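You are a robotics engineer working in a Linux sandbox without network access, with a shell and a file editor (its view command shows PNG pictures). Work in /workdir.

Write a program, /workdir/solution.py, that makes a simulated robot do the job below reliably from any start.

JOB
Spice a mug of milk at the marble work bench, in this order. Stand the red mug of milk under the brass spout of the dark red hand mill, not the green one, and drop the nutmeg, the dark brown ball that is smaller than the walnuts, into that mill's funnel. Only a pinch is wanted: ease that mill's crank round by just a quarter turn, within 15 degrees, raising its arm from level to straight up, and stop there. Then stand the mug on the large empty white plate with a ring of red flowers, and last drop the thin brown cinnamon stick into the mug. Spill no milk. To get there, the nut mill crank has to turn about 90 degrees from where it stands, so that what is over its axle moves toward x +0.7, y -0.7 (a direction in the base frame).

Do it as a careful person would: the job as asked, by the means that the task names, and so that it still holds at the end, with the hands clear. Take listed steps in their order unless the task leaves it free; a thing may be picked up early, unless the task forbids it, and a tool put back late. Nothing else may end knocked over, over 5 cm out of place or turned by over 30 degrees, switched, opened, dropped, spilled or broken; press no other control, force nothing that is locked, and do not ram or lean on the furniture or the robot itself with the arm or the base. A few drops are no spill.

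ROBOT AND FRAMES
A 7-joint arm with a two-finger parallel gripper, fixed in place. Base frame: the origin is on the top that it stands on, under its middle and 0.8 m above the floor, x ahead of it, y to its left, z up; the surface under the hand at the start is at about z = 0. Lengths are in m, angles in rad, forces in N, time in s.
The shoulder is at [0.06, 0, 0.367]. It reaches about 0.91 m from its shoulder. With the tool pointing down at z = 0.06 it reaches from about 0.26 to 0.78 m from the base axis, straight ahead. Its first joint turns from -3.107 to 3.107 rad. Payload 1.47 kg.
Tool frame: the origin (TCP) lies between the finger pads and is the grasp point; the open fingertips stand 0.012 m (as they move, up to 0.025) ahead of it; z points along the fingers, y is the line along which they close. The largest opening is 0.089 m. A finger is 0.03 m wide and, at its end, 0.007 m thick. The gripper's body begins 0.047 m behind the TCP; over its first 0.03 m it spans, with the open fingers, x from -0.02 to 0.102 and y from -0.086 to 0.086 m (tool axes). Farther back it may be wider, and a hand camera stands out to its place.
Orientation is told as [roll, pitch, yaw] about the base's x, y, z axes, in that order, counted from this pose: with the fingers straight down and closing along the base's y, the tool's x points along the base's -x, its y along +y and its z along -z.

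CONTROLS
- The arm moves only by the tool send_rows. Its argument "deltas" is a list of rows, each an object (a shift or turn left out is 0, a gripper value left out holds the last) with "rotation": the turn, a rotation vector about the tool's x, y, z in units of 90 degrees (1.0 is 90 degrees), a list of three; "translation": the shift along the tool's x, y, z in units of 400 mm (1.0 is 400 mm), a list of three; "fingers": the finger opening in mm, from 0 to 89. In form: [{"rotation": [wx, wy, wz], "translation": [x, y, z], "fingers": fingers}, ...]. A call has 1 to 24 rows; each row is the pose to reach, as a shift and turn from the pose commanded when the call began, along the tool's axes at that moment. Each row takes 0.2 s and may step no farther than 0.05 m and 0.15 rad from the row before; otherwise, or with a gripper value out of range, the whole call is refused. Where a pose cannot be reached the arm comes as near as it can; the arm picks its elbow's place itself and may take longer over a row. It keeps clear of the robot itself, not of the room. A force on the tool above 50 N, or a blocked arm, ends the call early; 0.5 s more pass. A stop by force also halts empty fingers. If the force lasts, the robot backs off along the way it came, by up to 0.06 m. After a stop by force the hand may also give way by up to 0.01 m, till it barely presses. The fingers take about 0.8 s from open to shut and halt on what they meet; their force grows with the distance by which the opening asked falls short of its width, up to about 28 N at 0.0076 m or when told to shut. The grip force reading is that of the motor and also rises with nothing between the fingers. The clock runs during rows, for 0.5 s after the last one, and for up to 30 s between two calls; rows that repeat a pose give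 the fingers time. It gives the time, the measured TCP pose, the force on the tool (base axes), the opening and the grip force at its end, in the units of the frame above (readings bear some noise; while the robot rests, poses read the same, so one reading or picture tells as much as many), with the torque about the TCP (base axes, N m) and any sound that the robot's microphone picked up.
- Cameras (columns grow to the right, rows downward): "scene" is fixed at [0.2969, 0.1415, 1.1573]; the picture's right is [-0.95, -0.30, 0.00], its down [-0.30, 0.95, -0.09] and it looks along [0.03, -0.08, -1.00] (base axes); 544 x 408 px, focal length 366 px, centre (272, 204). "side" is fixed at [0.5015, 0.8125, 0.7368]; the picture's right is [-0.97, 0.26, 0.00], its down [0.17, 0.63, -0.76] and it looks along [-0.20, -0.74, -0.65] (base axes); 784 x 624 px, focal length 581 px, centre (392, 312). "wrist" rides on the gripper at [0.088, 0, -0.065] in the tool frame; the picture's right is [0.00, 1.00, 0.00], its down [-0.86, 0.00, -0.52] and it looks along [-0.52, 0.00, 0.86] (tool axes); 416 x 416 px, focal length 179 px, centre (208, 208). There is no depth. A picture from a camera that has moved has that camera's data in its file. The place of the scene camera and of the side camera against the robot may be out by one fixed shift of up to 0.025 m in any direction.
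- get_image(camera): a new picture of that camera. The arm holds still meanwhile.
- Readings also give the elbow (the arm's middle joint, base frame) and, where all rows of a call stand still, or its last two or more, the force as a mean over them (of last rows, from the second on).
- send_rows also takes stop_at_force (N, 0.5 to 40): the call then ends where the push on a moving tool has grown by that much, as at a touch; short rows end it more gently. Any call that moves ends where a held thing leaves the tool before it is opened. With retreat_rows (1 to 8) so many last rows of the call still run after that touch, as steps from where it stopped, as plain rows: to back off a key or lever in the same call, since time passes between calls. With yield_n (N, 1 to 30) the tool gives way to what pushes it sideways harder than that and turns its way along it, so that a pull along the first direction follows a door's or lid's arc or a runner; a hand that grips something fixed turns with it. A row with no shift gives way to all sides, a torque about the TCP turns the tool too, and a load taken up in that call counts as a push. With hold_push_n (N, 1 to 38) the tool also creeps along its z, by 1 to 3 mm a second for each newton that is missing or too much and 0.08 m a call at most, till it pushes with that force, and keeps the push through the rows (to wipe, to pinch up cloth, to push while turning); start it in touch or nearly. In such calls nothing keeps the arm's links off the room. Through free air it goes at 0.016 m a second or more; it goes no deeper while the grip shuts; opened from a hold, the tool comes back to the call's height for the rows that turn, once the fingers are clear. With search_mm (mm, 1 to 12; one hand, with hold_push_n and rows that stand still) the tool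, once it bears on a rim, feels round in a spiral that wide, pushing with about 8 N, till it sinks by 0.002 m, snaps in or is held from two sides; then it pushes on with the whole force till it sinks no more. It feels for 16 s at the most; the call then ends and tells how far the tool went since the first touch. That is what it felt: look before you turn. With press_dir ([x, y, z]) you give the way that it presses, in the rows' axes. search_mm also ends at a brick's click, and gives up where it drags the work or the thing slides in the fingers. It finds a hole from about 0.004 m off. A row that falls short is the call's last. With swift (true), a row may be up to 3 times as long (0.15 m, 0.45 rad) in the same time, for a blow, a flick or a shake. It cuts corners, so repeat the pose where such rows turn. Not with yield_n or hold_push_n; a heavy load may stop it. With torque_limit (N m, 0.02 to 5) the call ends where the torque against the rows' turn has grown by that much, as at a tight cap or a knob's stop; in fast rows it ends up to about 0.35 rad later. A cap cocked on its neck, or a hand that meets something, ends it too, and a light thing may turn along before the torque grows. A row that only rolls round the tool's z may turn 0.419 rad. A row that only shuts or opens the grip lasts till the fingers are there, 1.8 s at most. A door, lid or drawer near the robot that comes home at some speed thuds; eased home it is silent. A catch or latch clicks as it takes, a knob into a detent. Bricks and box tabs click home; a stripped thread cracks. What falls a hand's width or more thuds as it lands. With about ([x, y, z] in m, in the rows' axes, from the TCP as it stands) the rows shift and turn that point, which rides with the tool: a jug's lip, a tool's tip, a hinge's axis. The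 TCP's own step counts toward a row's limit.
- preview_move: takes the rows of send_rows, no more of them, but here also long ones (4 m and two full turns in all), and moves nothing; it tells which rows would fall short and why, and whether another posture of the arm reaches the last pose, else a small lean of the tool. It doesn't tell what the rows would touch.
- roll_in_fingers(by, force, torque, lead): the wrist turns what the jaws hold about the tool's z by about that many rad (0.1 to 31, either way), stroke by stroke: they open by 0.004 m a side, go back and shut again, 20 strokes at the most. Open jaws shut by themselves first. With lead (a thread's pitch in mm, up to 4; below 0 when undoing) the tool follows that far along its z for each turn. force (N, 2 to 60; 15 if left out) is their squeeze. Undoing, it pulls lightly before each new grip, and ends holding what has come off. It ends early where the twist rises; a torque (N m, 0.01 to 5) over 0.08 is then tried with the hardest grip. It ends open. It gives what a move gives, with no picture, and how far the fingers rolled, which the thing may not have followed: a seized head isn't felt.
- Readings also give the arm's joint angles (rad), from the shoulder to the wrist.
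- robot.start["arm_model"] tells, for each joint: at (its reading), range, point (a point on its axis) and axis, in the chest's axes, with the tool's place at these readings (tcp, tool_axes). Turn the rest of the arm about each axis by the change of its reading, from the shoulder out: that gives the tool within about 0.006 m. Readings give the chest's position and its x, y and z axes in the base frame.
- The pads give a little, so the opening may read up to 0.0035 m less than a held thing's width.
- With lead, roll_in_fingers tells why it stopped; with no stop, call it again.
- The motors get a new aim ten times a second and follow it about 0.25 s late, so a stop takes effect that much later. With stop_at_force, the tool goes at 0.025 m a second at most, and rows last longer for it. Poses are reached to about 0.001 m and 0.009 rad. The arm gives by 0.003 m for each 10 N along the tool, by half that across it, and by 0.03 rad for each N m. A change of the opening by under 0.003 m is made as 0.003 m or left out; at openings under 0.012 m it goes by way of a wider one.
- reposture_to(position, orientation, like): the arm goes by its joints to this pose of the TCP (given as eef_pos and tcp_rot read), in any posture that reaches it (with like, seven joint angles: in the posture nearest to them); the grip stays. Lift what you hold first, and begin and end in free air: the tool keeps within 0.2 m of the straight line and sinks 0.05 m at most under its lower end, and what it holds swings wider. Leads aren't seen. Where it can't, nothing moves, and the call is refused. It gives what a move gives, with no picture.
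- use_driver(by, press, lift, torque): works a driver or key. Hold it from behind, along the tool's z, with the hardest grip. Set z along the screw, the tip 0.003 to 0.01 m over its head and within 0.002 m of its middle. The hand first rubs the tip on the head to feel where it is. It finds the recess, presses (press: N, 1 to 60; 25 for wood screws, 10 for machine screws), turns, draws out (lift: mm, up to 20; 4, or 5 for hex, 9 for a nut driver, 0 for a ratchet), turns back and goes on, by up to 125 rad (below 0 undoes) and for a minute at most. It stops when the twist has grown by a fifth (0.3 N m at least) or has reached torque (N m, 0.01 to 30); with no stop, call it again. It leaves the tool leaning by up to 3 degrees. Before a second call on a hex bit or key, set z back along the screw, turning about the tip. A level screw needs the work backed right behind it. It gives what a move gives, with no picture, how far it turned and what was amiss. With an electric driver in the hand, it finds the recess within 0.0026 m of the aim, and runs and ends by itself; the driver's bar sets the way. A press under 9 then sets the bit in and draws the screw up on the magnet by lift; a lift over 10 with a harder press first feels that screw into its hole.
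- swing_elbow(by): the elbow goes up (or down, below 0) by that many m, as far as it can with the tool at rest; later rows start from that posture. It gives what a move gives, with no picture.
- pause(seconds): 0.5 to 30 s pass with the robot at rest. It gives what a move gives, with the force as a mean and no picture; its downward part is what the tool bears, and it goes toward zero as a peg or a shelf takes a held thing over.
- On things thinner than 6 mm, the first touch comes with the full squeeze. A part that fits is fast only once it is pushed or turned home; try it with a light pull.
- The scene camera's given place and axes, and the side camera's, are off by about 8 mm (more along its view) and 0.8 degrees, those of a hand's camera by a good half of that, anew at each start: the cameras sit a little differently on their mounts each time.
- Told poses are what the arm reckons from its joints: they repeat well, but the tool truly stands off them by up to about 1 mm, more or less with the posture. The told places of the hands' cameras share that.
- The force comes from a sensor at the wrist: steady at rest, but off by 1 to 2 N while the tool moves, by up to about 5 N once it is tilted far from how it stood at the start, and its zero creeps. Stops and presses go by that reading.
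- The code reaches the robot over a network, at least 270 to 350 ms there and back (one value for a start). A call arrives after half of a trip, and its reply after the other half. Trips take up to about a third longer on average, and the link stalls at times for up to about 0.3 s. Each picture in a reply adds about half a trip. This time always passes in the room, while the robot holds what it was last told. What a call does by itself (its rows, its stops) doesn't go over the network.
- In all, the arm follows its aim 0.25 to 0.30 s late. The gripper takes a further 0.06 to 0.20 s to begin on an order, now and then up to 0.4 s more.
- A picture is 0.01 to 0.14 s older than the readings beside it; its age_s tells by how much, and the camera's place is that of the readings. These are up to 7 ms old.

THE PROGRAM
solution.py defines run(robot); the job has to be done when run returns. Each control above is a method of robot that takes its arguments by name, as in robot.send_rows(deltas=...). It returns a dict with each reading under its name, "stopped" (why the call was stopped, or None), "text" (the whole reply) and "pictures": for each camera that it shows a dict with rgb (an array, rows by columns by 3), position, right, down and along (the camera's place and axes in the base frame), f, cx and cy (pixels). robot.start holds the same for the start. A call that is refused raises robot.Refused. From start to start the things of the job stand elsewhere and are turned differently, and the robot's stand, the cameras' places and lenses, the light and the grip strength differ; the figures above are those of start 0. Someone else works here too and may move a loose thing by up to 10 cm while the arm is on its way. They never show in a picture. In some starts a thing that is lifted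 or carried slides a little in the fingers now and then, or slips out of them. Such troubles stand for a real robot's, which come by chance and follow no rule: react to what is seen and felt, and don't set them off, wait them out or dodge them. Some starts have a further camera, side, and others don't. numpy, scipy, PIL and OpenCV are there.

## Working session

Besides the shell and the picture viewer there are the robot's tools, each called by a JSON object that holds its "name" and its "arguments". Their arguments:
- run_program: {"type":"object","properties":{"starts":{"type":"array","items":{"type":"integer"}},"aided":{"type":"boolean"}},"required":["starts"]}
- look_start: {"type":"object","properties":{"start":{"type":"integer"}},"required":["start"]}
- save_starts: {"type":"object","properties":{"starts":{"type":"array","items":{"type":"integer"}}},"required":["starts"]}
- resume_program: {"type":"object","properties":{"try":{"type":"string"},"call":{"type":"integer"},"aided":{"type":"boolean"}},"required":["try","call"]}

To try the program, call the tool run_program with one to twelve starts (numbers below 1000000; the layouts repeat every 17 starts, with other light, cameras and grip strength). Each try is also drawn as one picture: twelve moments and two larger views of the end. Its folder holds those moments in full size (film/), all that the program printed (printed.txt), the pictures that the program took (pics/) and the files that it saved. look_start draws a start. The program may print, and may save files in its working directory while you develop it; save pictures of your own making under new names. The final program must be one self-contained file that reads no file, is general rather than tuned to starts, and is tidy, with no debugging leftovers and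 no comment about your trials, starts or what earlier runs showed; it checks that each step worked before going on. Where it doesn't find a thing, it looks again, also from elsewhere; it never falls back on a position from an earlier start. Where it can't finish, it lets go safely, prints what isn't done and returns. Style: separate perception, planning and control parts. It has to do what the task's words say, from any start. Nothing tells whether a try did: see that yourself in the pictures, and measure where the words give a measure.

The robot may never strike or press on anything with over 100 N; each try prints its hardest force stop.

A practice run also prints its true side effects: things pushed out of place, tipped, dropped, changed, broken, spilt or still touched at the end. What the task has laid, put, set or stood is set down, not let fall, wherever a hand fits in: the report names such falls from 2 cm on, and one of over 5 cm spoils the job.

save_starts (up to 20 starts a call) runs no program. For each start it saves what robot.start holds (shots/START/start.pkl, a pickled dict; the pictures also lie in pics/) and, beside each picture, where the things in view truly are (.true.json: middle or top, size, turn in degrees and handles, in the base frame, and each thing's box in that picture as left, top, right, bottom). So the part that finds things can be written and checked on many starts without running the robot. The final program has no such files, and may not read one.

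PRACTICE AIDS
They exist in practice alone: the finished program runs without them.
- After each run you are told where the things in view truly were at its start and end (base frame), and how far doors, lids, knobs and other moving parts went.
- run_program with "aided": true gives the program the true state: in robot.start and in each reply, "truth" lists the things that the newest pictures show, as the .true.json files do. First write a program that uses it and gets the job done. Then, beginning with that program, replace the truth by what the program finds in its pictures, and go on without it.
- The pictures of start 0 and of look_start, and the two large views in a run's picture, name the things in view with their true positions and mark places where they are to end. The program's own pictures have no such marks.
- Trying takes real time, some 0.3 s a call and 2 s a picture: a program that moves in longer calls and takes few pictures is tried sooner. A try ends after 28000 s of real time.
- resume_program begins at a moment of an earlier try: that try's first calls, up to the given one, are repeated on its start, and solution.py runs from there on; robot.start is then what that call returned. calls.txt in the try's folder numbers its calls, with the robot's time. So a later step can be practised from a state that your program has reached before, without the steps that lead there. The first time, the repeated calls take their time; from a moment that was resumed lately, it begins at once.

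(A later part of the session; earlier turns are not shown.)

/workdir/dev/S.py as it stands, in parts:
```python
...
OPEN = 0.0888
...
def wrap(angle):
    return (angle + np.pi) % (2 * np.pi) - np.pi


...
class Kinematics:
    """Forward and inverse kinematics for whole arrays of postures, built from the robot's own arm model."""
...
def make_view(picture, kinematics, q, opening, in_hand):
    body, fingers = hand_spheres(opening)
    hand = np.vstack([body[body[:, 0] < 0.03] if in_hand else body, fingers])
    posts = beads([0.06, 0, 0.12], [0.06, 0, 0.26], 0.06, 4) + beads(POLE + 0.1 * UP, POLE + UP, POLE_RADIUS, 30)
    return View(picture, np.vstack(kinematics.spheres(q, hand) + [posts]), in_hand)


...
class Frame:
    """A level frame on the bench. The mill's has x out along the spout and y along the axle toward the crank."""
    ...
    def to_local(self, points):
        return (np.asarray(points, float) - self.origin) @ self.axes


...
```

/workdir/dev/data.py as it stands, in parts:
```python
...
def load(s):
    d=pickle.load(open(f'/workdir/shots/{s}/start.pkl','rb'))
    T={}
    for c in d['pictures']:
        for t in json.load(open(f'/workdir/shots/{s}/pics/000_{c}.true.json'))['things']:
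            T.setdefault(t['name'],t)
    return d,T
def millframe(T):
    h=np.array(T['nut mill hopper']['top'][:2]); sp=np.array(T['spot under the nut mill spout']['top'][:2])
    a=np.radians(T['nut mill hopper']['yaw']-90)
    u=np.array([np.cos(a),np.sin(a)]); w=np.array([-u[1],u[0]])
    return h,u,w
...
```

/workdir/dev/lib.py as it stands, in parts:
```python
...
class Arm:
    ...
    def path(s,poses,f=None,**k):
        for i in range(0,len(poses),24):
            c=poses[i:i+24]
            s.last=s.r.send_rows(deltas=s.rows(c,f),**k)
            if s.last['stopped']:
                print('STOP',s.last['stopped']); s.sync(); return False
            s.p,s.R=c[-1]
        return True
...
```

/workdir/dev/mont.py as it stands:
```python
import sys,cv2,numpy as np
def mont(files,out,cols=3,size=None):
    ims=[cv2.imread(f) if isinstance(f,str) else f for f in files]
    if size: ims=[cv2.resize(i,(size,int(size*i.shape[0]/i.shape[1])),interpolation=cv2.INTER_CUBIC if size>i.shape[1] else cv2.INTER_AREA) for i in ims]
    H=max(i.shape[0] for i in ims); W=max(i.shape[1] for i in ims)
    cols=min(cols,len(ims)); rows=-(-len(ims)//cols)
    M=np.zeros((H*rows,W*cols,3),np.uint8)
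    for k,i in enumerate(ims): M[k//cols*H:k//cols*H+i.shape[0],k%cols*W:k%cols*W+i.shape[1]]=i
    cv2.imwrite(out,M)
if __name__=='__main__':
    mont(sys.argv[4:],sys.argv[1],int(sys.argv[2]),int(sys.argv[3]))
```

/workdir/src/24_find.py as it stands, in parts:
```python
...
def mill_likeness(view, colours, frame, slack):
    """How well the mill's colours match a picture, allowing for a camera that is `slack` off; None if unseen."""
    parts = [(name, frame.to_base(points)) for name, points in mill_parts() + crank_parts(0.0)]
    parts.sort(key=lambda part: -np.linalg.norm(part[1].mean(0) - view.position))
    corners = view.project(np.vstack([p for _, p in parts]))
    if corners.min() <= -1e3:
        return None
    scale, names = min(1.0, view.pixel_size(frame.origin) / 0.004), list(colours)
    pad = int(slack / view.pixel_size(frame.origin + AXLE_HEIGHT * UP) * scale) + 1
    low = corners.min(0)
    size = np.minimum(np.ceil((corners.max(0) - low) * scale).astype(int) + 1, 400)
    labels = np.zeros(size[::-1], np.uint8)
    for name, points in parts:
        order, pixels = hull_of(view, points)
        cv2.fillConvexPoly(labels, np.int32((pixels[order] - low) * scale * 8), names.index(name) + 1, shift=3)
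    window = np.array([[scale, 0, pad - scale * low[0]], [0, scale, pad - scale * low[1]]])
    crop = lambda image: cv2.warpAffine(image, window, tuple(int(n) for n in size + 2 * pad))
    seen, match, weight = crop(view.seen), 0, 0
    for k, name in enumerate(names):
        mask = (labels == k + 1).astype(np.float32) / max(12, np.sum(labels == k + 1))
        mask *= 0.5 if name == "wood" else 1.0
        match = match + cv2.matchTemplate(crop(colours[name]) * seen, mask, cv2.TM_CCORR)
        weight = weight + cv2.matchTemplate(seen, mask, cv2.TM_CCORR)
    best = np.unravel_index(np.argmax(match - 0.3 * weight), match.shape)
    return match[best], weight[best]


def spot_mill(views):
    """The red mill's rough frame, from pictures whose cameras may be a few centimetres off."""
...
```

```bash
cd /workdir; cat dev/build.py dev/data.py dev/pv.py dev/fake.py dev/exp2.py; cat /tmp/a.py
```

```text
import glob,sys
HEAD='''import numpy as np
import cv2
from scipy import ndimage, optimize
from scipy.spatial.transform import Rotation
'''
DOG='''

_run=run
def run(robot):
    import threading,os,sys
    def bark():
        print('WATCHDOG'); sys.stdout.flush(); os._exit(3)
    dog=threading.Timer(LIMIT,bark); dog.daemon=True; dog.start()
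    try: _run(robot)
    finally: dog.cancel()
'''
def source(skip=()):
    fs=[f for f in sorted(glob.glob('/workdir/src/[0-9]*.py')) if not any(s in f for s in skip)]
    s='\n\n'.join(open(f).read() for f in fs)
    return s if any('00_' in f for f in fs) else HEAD+'\n\n'+s
if __name__=='__main__':
    open('/workdir/dev/S.py','w').write(source())
    if len(sys.argv)>1:
        open('/workdir/solution.py','w').write(source()+('' if sys.argv[1]=='final' else '\n\n'+open(sys.argv[1]).read()+DOG))
import json,pickle,numpy as np,os
def load(s):
    d=pickle.load(open(f'/workdir/shots/{s}/start.pkl','rb'))
    T={}
    for c in d['pictures']:
        for t in json.load(open(f'/workdir/shots/{s}/pics/000_{c}.true.json'))['things']:
            T.setdefault(t['name'],t)
    return d,T
def millframe(T):
    h=np.array(T['nut mill hopper']['top'][:2]); sp=np.array(T['spot under the nut mill spout']['top'][:2])
    a=np.radians(T['nut mill hopper']['yaw']-90)
    u=np.array([np.cos(a),np.sin(a)]); w=np.array([-u[1],u[0]])
    return h,u,w
def proj(p,X):
    X=np.asarray(X,float)-p['position']
    z=X@p['along']
    return np.stack([p['cx']+p['f']*(X@p['right'])/z,p['cy']+p['f']*(X@p['down'])/z],-1)
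import sys; sys.path.insert(0,'/workdir/dev')
import pickle,time,warnings
from data import load,millframe
from S import *
import S
from mont import mont
np.set_printoptions(precision=4,suppress=True,linewidth=200)
def getviews(run,s,cal=True):
    P=pickle.load(open(f'/workdir/runs/{run}/pics.pkl','rb')); d,T=load(s%17); k=Kinematics(d)
    V=[]
    for p in P:
        v=make_view(p,k,p['q'],p['reading']['width'],p['cam']=='wrist'); v.tag=p['tag']; v.truth=p.get('truth'); v.q=p['q']; V.append(v)
    e=None
    if cal:
        e=calibrate([v for v in V if v.tag=='survey'])
        for v in V:
            if v.in_hand: v.position,v.axes=v.corrected(e)
    return V,T,e
def bgr(x,g=150): return np.clip(x[...,::-1]*g,0,255).astype(np.uint8).copy()
def zoom(v,c,r,pts=(),size=300):
    q=v.project(np.asarray(c,float)); Z=size/(2*r/v.pixel_size(c)); o=q-size/2/Z
    im=cv2.warpAffine(bgr(v.rgb),np.array([[Z,0,-Z*o[0]],[0,Z,-Z*o[1]]]),(size,size),flags=cv2.INTER_CUBIC)
    for X in pts:
        for a in (v.project(np.asarray(X,float).reshape(-1,3))-o)*Z:
            if np.abs(a).max()<3000: cv2.circle(im,(int(round(a[0])),int(round(a[1]))),1,(0,255,0),-1)
    return im
import sys; sys.path.insert(0,'/workdir/dev')
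from data import load
import numpy as np
from scipy.spatial.transform import Rotation as Rot
import S
class Fake:
    class Refused(Exception): pass
    def __init__(s,n):
        s.start,s.T=load(n); s.start['truth']=list(s.T.values()); s.k=S.Kinematics(s.start); s.q=np.array(s.start['joint angles']); s.t=0; s.w=0.0888; s.calls=0
    def reply(s,dt):
        s.t+=dt+0.35; s.calls+=1; p,R=s.k.pose(s.q)
        return {'stopped':None,'text':'','t':s.t,'eef_pos':p.tolist(),'tcp_rot':Rot.from_matrix(R@S.DOWN).as_euler('xyz').tolist(),'ft_force':[0,0,0],'moment':[0,0,0],'width':s.w,'grasp_force':0,'joint angles':s.q.tolist(),'elbow':[0,0,0],'truth':s.start['truth'],'pictures':{}}
    def reposture_to(s,position,orientation,like=None):
        d=np.abs(np.array(like)-s.q).max(); s.q=np.array(like); return s.reply(0.5+d*1.3)
    def send_rows(s,deltas,**k):
        p,R=s.k.pose(s.q); lt=np.zeros(3); lr=Rot.identity()
        assert 1<=len(deltas)<=24
        for d in deltas:
            t=np.array(d.get('translation',[0,0,0]))*0.4; r=Rot.from_rotvec(np.array(d.get('rotation',[0,0,0]))*np.pi/2)
            assert np.linalg.norm(t-lt)<=0.05 and (r*lr.inv()).magnitude()<=0.15
            lt,lr=t,r; s.q,_=s.k.solve(s.q,p+R@t,R@r.as_matrix())
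            if 'fingers' in d: assert 0<=d['fingers']<=89; s.w=d['fingers']/1000
        return s.reply(0.5+0.2*len(deltas))
    def preview_move(s,deltas): return {'stopped':None,'text':'all rows are reached'}
    def pause(s,seconds): return s.reply(seconds)
    def get_image(s,camera):
        r=s.reply(0); r['pictures']={camera:dict(s.start['pictures'][camera])}; return r
import pickle,time
LIMIT=420
def rpy(R): return Rotation.from_matrix(R@DOWN).as_euler('xyz').tolist()
def run(robot):
    np.set_printoptions(precision=3,suppress=True,linewidth=200)
    T={t['name']:t for t in robot.start['truth']}
    k=Kinematics(robot.start); S=dict(q=np.array(robot.start['joint angles']),t=0,r=robot.start); rng=np.random.default_rng(1); t0=time.time()
    hand=np.vstack(hand_spheres(OPEN)); H=np.array([0.651,-0.2263,0]); U=heading(np.radians(135)); W=heading(np.radians(225)); pics=[]
    B=lambda u,w,z:H+u*U+w*W+z*UP
    def note(tag,r,qn):
        q=np.array(r['joint angles'])
        print(tag,'dq',np.abs(qn-S['q']).max().round(2),'dt',round(r['t']-S['t'],1),'qerr',q-qn,'perr',np.round(1000*(np.array(r['eef_pos'])-k.pose(qn)[0]),1),'F',r['ft_force'],r['moment'],'w',r['width'],r['grasp_force'],r['stopped'],round(time.time()-t0),[l for l in r['text'].split('\n') if 'sound' in l or 'short' in l])
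        S.update(q=q,t=r['t'],r=r)
    def go(qn,tag):
        p,R=k.pose(qn)
        try: r=robot.reposture_to(position=p.tolist(),orientation=rpy(R),like=qn.tolist())
        except robot.Refused as e: print(tag,'refused',e,qn); return
        note(tag,r,qn)
    def ik(p,R,spread=0.5,then=()):
        q,g=k.solve(S['q']+rng.normal(0,spread,(40,7))*(np.arange(40)>0)[:,None],p,R,30,0.05)
        c=np.abs(q-S['q']).sum(1)+100*~g+60*np.maximum(0.55-k.frames(q)[3][0][:,2],0)+10*np.maximum(np.abs(q[:,[0,2,4,6]]).max(1)-2.7,0)
        x=q
        for a,b in then:
            y,g=k.solve(x,a,b); c=c+30*~g+20*np.abs(y-x).max(1); x=y
        return q[c.argmin()]
    def rows(poses,tag,f=None,**kw):
        p,R=np.array(S['r']['eef_pos']),Rotation.from_euler('xyz',S['r']['tcp_rot']).as_matrix()@DOWN; qn=S['q']; D=[]
        for a,b in poses:
            qn,_=k.solve(qn,a,b); D.append({'translation':(R.T@(a-p)/0.4).tolist(),'rotation':(Rotation.from_matrix(R.T@b).as_rotvec()/np.pi*2).tolist(),**({} if f is None else {'fingers':f})})
        try: note(tag,robot.send_rows(deltas=D,**kw),qn)
        except (robot.Refused,AssertionError) as e: print(tag,'refused',e)
    def line(b,n,tag,**kw):
        p,R=k.pose(S['q']); rows([(x,R) for x in np.linspace(p,b,n+1)[1:]],tag,**kw)
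    def pic(tag,c='wrist'):
        r=robot.get_image(camera=c); pics.append(dict(r['pictures'][c],tag=tag,cam=c,q=S['q'],truth=r.get('truth'),reading={a:b for a,b in S['r'].items() if a not in('pictures','truth')})); S['t']+=0.35
        pickle.dump(pics,open('pics.pkl','wb'))
    for u,w,y in((0.32,0.12,-0.3),(0.32,-0.03,-0.9),(0.32,-0.18,-1.5),(0.40,-0.27,-2.0),(0.55,-0.27,-1.3),(0.62,-0.13,-0.5),(0.47,-0.12,0.3),(0.48,0.02,0.9)):
        go(ik(B(u,w,0.37),tool_axes(y+0.3,-0.2)),'survey'); pic('survey')
    m=np.array(T['enamel mug']['centre'])*[1,1,0]; hy=np.radians(T['enamel mug']['yaw'])
    yaw=min((hy+d for d in(0.8,-0.8,np.pi+0.8,np.pi-0.8,0)),key=lambda a:abs(wrap(a+0.3)))
    go(ik(m+[0.04,0,0.17],tool_axes(0.3)),'overmug'); pic('mug')
    R=tool_axes(yaw,0.78); g=m+0.056*UP-0.005*heading(yaw)
    go(ik(g-0.1*R[:,2]+0.03*UP,R),'pre'); pic('pre'); pic('arm','side')
    line(g-0.06*R[:,2],2,'near'); line(g,6,'down',stop_at_force=5); pic('atmug'); line(g,1,'close',f=0)
    line(g+0.028*UP,3,'lift'); pic('held')
    e=B(0.24,0,0.084); y1=-np.pi/4
    for s in (0.1,0.4,0.7,1.0):
        go(k.solve(S['q'],(g+0.028*UP)*(1-s)+e*s,tool_axes(yaw+wrap(y1-yaw)*s,0.78),12)[0],'carry')
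    line(B(0.112,0,0.066),12,'under'); line(B(0.112,0,0.045),5,'set',stop_at_force=3); pic('under','side')
    p,R=k.pose(S['q']); line(p,1,'open',f=89); line(p-0.09*R[:,2],5,'back'); pic('back'); line(B(0.28,0.0,0.3),5,'up')
    def cr(a,back=0.0,lean=None):
        rad=np.cos(a)*U+np.sin(a)*UP; b=0.5+a*0.6; z=-(np.cos(b)*U+np.sin(b)*UP); x=W
        return B(0,0.135,0.19)+0.085*rad-(0.008+back)*z,np.column_stack([x,np.cross(z,x),z])
    go(ik(*cr(0,0.09),1.5,[cr(0,0.04)]+[cr(a) for a in np.linspace(0,1.57,12)]),'precrank'); pic('precrank'); pic('arm','side')
    line(cr(0)[0],6,'in',f=45,stop_at_force=6); rows([cr(0)],'close',f=0); pic('crankgrip')
    for j in range(3): rows([cr(np.pi/2*(j+i/5)/3) for i in range(1,6)]+[cr(np.pi/2*(j+1)/3)]*2,'turn')
    pic('arm','side'); rows([cr(np.pi/2)],'open',f=45); line(cr(np.pi/2,0.07)[0],4,'out'); pic('cranked')
    line(B(0.25,0.1,0.36),8,'away'); go(ik(B(0.2,0.05,0.36),tool_axes(-np.pi/4,0.1)),'look'); pic('cranked')
    print(robot.preview_move(deltas=[{'translation':[0,0,-0.1]}])['text'])
import sys; sys.path.insert(0,'/workdir/dev')
from pv import *
ims=[]
def tr(T,n):
    p=np.array(T[n]['centre']); y=np.radians(T[n]['yaw'])
    return (p*[1,1,0]-0.015*heading(y) if 'mug' in n else p),y
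def rep(n,f,T):
    if not f: print('  ',n,None); return
    p,y=tr(T,n); print('  ',n,np.round(1000*(f.position-p)[:2],1),None if f.yaw is None else round(np.degrees(wrap(f.yaw-y))))
for s in (0,15):
    V,T,e=getviews(f'005_start{s}',s); h,u,w=millframe(T); mill=Frame(h,np.arctan2(u[1],u[0])); Sv=V[:8]
    t=time.time(); m=fit_mill(Sv,Frame(h+[0.015,-0.01],mill.yaw+0.1)); print('mill',m and (m.origin-mill.origin,m.yaw-mill.yaw),time.time()-t)
    g=bench_grid(mill,0.003)
    rep('enamel mug',find_mug(Sv,g),T); rep('enamel mug',find_mug(V[8:9],around(tr(T,'enamel mug')[0],0.2,0.003)),T); print('   pre',fit_mug(V[9:10],tr(T,'enamel mug')[0]+[0.005,0.005,0])-tr(T,'enamel mug')[0])
    rep('dessert plate',find_plate(Sv,g),T)
    for kind in (NUTMEG,CINNAMON):
        for f in find_small(Sv,bench_grid(mill,0.0015),kind): rep(kind.name,f,T)
        for f in find_small(Sv[7:8],bench_grid(mill,0.0015),kind): rep(kind.name,f,T)
    print('crank',[crank_angle([v],mill) for v in V if v.tag in('cranked','precrank','back')],crank_angle(Sv,mill),time.time()-t)
    for v in V:
        if v.tag in('back','precrank','cranked') or v is V[1]:
            ang=np.radians(90.7 if s else -10.8) if v.tag=='cranked' else 0.
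            if len(ims)<8: ims.append(zoom(v,mill.to_base([0.03,0.04,0.16]),0.17,[outline_of(v,[mill.to_base(p) for _,p in mill_parts()+crank_parts(ang)])[0]],480))
mont(ims,'v/m.png',4)
for s in range(17):
    d,T=load(s); k=Kinematics(d); h,u,w=millframe(T); o=[]
    V={c:make_view(p,k,d['joint angles'],OPEN,c=='wrist') for c,p in d['pictures'].items()}
    for cams in(('scene','wrist','side'),('scene','wrist')):
        t=time.time(); m=spot_mill([V[c] for c in cams]); o.append(m and (np.round(1000*(m.origin[:2]-h)).tolist(),round(np.degrees(wrap(m.yaw-np.arctan2(u[1],u[0]))))))
    print(s,o,round(time.time()-t,1))
```

```bash
cd /workdir; python3 - <<'E'
import re
s=open('src/24_find.py').read()
s=s.replace("mask = (labels == k + 1).astype(np.float32) / max(12, np.sum(labels == k + 1))\n        mask *= 0.5 if name == \"wood\" else 1.0\n","mask = np.float32((labels == k + 1) * (0.5 if name == \"wood\" else 1.0) / max(12, np.sum(labels == k + 1)))\n")
open('src/24_find.py','w').write(s)
E
python3 dev/build.py; cat > /tmp/b.py <<'E'
import sys; sys.path.insert(0,'/workdir/dev')
from pv import *
for s in range(17):
    d,T=load(s); k=Kinematics(d); h,u,w=millframe(T); o=[]
    V={c:make_view(p,k,d['joint angles'],OPEN,c=='wrist') for c,p in d['pictures'].items()}
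    for cams in(('scene','wrist','side'),('scene','wrist')):
        t=time.time(); m=spot_mill([V[c] for c in cams if c in V]); o.append(m and (np.round(1000*(m.origin[:2]-h)).tolist(),round(np.degrees(wrap(m.yaw-np.arctan2(u[1],u[0]))))))
    print(s,list(V),o,round(time.time()-t,1))
E
timeout 500 python3 /tmp/b.py
```

```text
0 ['scene', 'wrist', 'side'] [([-6.0, 6.0], 0), ([9.0, 16.0], 0)] 3.0
1 ['scene', 'wrist', 'side'] [([14.0, -24.0], 0), ([4.0, -4.0], 0)] 3.5
2 ['scene', 'wrist', 'side'] [([10.0, 0.0], -3), ([10.0, 0.0], 0)] 3.4
3 ['scene', 'wrist', 'side'] [([-1.0, 6.0], 0), ([-1.0, 6.0], 0)] 3.6
4 ['scene', 'wrist', 'side'] [([4.0, 1.0], 0), ([4.0, 1.0], 0)] 3.0
5 ['scene', 'wrist', 'side'] [([-1.0, 1.0], 0), ([-1.0, 6.0], 0)] 3.9
6 ['scene', 'wrist', 'side'] [([15.0, -6.0], 0), ([0.0, -26.0], 0)] 3.3
7 ['scene', 'wrist', 'side'] [([-6.0, -4.0], 0), ([-6.0, -4.0], 0)] 3.4
8 ['scene', 'wrist', 'side'] [([4.0, 6.0], 0), ([9.0, 6.0], 0)] 2.9
9 ['scene', 'wrist', 'side'] [([4.0, 11.0], 0), ([4.0, 1.0], -3)] 3.1
10 ['scene', 'wrist', 'side'] [([15.0, -8.0], 0), ([5.0, -3.0], 0)] 3.4
11 ['scene', 'wrist', 'side'] [([4.0, 6.0], 0), ([24.0, 1.0], -3)] 3.1
12 ['scene', 'wrist', 'side'] [([10.0, -9.0], 0), ([10.0, -9.0], 0)] 3.3
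13 ['scene', 'wrist', 'side'] [([10.0, 2.0], 0), ([15.0, 2.0], 0)] 3.0
14 ['scene', 'wrist', 'side'] [([0.0, 2.0], 0), ([5.0, 2.0], 0)] 3.4
15 ['scene', 'wrist', 'side'] [([-6.0, -14.0], 0), ([-1.0, 1.0], 0)] 3.7
16 ['scene', 'wrist', 'side'] [([5.0, 10.0], 0), ([10.0, 10.0], 0)] 5.2
```

```bash
cd /workdir; cat > /tmp/c.py <<'E'
import sys; sys.path.insert(0,'/workdir/dev')
from pv import *
for s in range(17):
    d,T=load(s); h,u,w=millframe(T); m=Frame(h,np.arctan2(u[1],u[0]))
    o=f"{s:2d} mill {h.round(2)} r{np.hypot(*h):.2f} yaw{np.degrees(m.yaw):5.0f} base{m.to_local(np.zeros(3))[:2].round(2)}"
    for n in('enamel mug','dessert plate','nutmeg','cinnamon stick'):
        if n in T:
            p=np.array(T[n]['centre']); o+=f" | {n[:3]} {m.to_local(p)[:2].round(2)} r{np.hypot(p[0]-0.06,p[1]):.2f} y{np.degrees(wrap(np.radians(T[n]['yaw'])-m.yaw)):4.0f}"
    print(o)
d,T=load(0)
h,u,w=millframe(T); m=Frame(h,np.arctan2(u[1],u[0]))
for n,t in T.items(): print(n,{k:(m.to_local(v).round(3) if k in('centre','top') else v) for k,v in t.items() if k not in('name','box')})
print(d['arm_model']['range'])
E
python3 /tmp/c.py
```

```text
 0 mill [ 0.65 -0.23] r0.69 yaw  135 base[0.62 0.3 ] | ena [ 0.37 -0.08] r0.40 y-107 | des [ 0.59 -0.17] r0.43 y  56 | nut [ 0.61 -0.01] r0.27 y  70 | cin [0.46 0.15] r0.16 y-133
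 1 mill [ 0.65 -0.23] r0.69 yaw  135 base[0.62 0.3 ] | ena [ 0.43 -0.09] r0.38 y  72 | des [ 0.62 -0.19] r0.45 y -61 | nut [0.33 0.05] r0.33 y  -5 | cin [ 0.34 -0.01] r0.36 y 111
 2 mill [ 0.42 -0.1 ] r0.43 yaw -180 base[ 0.42 -0.1 ] | ena [ 0.63 -0.13] r0.27 y-146 | des [ 0.61 -0.39] r0.39 y 112 | nut [0.6  0.13] r0.33 y -49 | cin [0.6  0.31] r0.48 y -33
 3 mill [ 0.65 -0.23] r0.69 yaw  135 base[0.62 0.3 ] | ena [ 0.41 -0.11] r0.41 y  96 | des [ 0.59 -0.2 ] r0.46 y  14 | nut [ 0.32 -0.16] r0.49 y-128 | cin [0.54 0.11] r0.16 y 115
 4 mill [ 0.69 -0.19] r0.71 yaw  135 base[0.62 0.35] | ena [ 0.6 -0. ] r0.31 y  46 | des [ 0.64 -0.39] r0.70 y  72 | nut [0.5  0.19] r0.14 y -32 | cin [0.45 0.01] r0.32 y -92
 5 mill [ 0.65 -0.23] r0.69 yaw  135 base[0.62 0.3 ] | ena [0.38 0.1 ] r0.26 y -53 | des [ 0.63 -0.38] r0.64 y 167 | nut [ 0.49 -0.08] r0.34 y -23 | cin [0.64 0.  ] r0.26 y  31
 6 mill [0.65 0.16] r0.67 yaw -135 base[ 0.57 -0.35] | ena [ 0.35 -0.  ] r0.35 y  11 | des [ 0.58 -0.11] r0.20 y-174 | nut [0.54 0.22] r0.52 y-106 | cin [0.58 0.1 ] r0.41 y  18
 7 mill [ 0.65 -0.23] r0.69 yaw  135 base[0.62 0.3 ] | ena [ 0.37 -0.06] r0.38 y   5 | des [ 0.58 -0.1 ] r0.35 y  83 | nut [0.41 0.15] r0.21 y 152 | cin [0.44 0.07] r0.23 y 114
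 8 mill [ 0.65 -0.23] r0.69 yaw  135 base[0.62 0.3 ] | ena [ 0.34 -0.1 ] r0.43 y 135 | des [ 0.61 -0.31] r0.57 y -34 | nut [ 0.58 -0.11] r0.37 y -24 | cin [ 0.57 -0.05] r0.30 y 118
 9 mill [ 0.69 -0.19] r0.71 yaw  135 base[0.62 0.35] | ena [ 0.49 -0.05] r0.37 y  85 | des [ 0.61 -0.37] r0.68 y -38 | nut [0.35 0.12] r0.30 y-170 | cin [0.61 0.06] r0.25 y-121
10 mill [ 0.62 -0.26] r0.67 yaw  135 base[0.62 0.25] | ena [ 0.32 -0.09] r0.40 y 123 | des [ 0.57 -0.27] r0.48 y   4 | nut [0.37 0.03] r0.27 y 114 | cin [ 0.51 -0.03] r0.25 y  77
11 mill [ 0.69 -0.19] r0.71 yaw  135 base[0.62 0.35] | ena [ 0.38 -0.03] r0.39 y 134 | des [ 0.61 -0.46] r0.77 y  -3 | nut [0.4  0.16] r0.23 y 168 | cin [ 0.54 -0.07] r0.38 y-150
12 mill [ 0.62 -0.19] r0.64 yaw  135 base[0.57 0.3 ] | ena [ 0.51 -0.1 ] r0.35 y 179 | des [ 0.61 -0.32] r0.58 y -20 | nut [0.43 0.05] r0.22 y  87 | cin [ 0.42 -0.06] r0.34 y -97
13 mill [ 0.62 -0.26] r0.67 yaw  135 base[0.62 0.25] | ena [ 0.33 -0.08] r0.39 y  65 | des [ 0.61 -0.43] r0.64 y 102 | nut [0.33 0.14] r0.26 y-134 | cin [0.44 0.03] r0.22 y 142
14 mill [ 0.62 -0.26] r0.67 yaw  135 base[0.62 0.25] | ena [ 0.61 -0.14] r0.34 y -88 | des [ 0.64 -0.4 ] r0.61 y 102 | nut [ 0.36 -0.05] r0.34 y 149 | cin [0.44 0.01] r0.23 y 145
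15 mill [ 0.65 -0.23] r0.69 yaw  135 base[0.62 0.3 ] | ena [ 0.48 -0.05] r0.32 y-100 | des [ 0.62 -0.26] r0.52 y   8 | nut [0.46 0.08] r0.22 y 170 | cin [ 0.57 -0.05] r0.31 y  70
16 mill [ 0.3  -0.62] r0.69 yaw   90 base[0.62 0.3 ] | ena [0.64 0.01] r0.23 y  77 | des [ 0.6  -0.22] r0.46 y -67 | nut [0.52 0.  ] r0.26 y-113 | cin [0.51 0.12] r0.16 y-143
enamel mug {'centre': array([ 0.371, -0.082,  0.038]), 'size': [0.11, 0.08, 0.075], 'yaw': 28.0, 'tilt': 0, 'foot_top_z': [0.0, 0.075]}
spot under the nut mill spout {'top': array([0.105, 0.001, 0.   ]), 'size': [0.1, 0.1], 'yaw': -135.0}
nutmeg {'centre': array([ 0.605, -0.011,  0.009]), 'size': [0.024, 0.018, 0.018], 'yaw': -155.0, 'tilt': 15, 'foot_top_z': [-0.003, 0.02]}
nut mill hopper {'top': array([0.  , 0.  , 0.23]), 'size': [0.05, 0.05], 'yaw': -135.0}
nut mill crank {'centre': array([0.063, 0.112, 0.19 ]), 'handles': [[0.497, -0.259, 0.19]], 'moves': 'turns', 'axis': [0.71, 0.71, 0.0], 'pivot': [0.598, -0.279, 0.19], 'now': -0.0, 'shut_open': [0.0, 360.0]}
dessert plate {'centre': array([ 0.593, -0.173,  0.011]), 'size': [0.19, 0.181, 0.022], 'yaw': -169.0, 'tilt': 0, 'foot_top_z': [0.0, 0.022]}
cinnamon stick {'centre': array([0.463, 0.151, 0.005]), 'size': [0.07, 0.011, 0.011], 'yaw': 2.0, 'tilt': 30, 'foot_top_z': [-0.003, 0.013]}
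coffee mill crank {'centre': array([-0.   ,  0.382,  0.263]), 'handles': [[0.366, -0.51, 0.29]], 'moves': 'turns', 'axis': [0.71, 0.71, 0.0], 'pivot': [0.407, -0.47, 0.19], 'now': 90.0, 'shut_open': [0.0, 360.0]}
[[-3.05433, 3.05433], [-2.02458, 2.05949], [-3.05433, 3.05433], [-0.05236, 3.15905], [-3.05433, 3.05433], [-1.65806, 3.10669], [-3.05433, 3.05433]]
```

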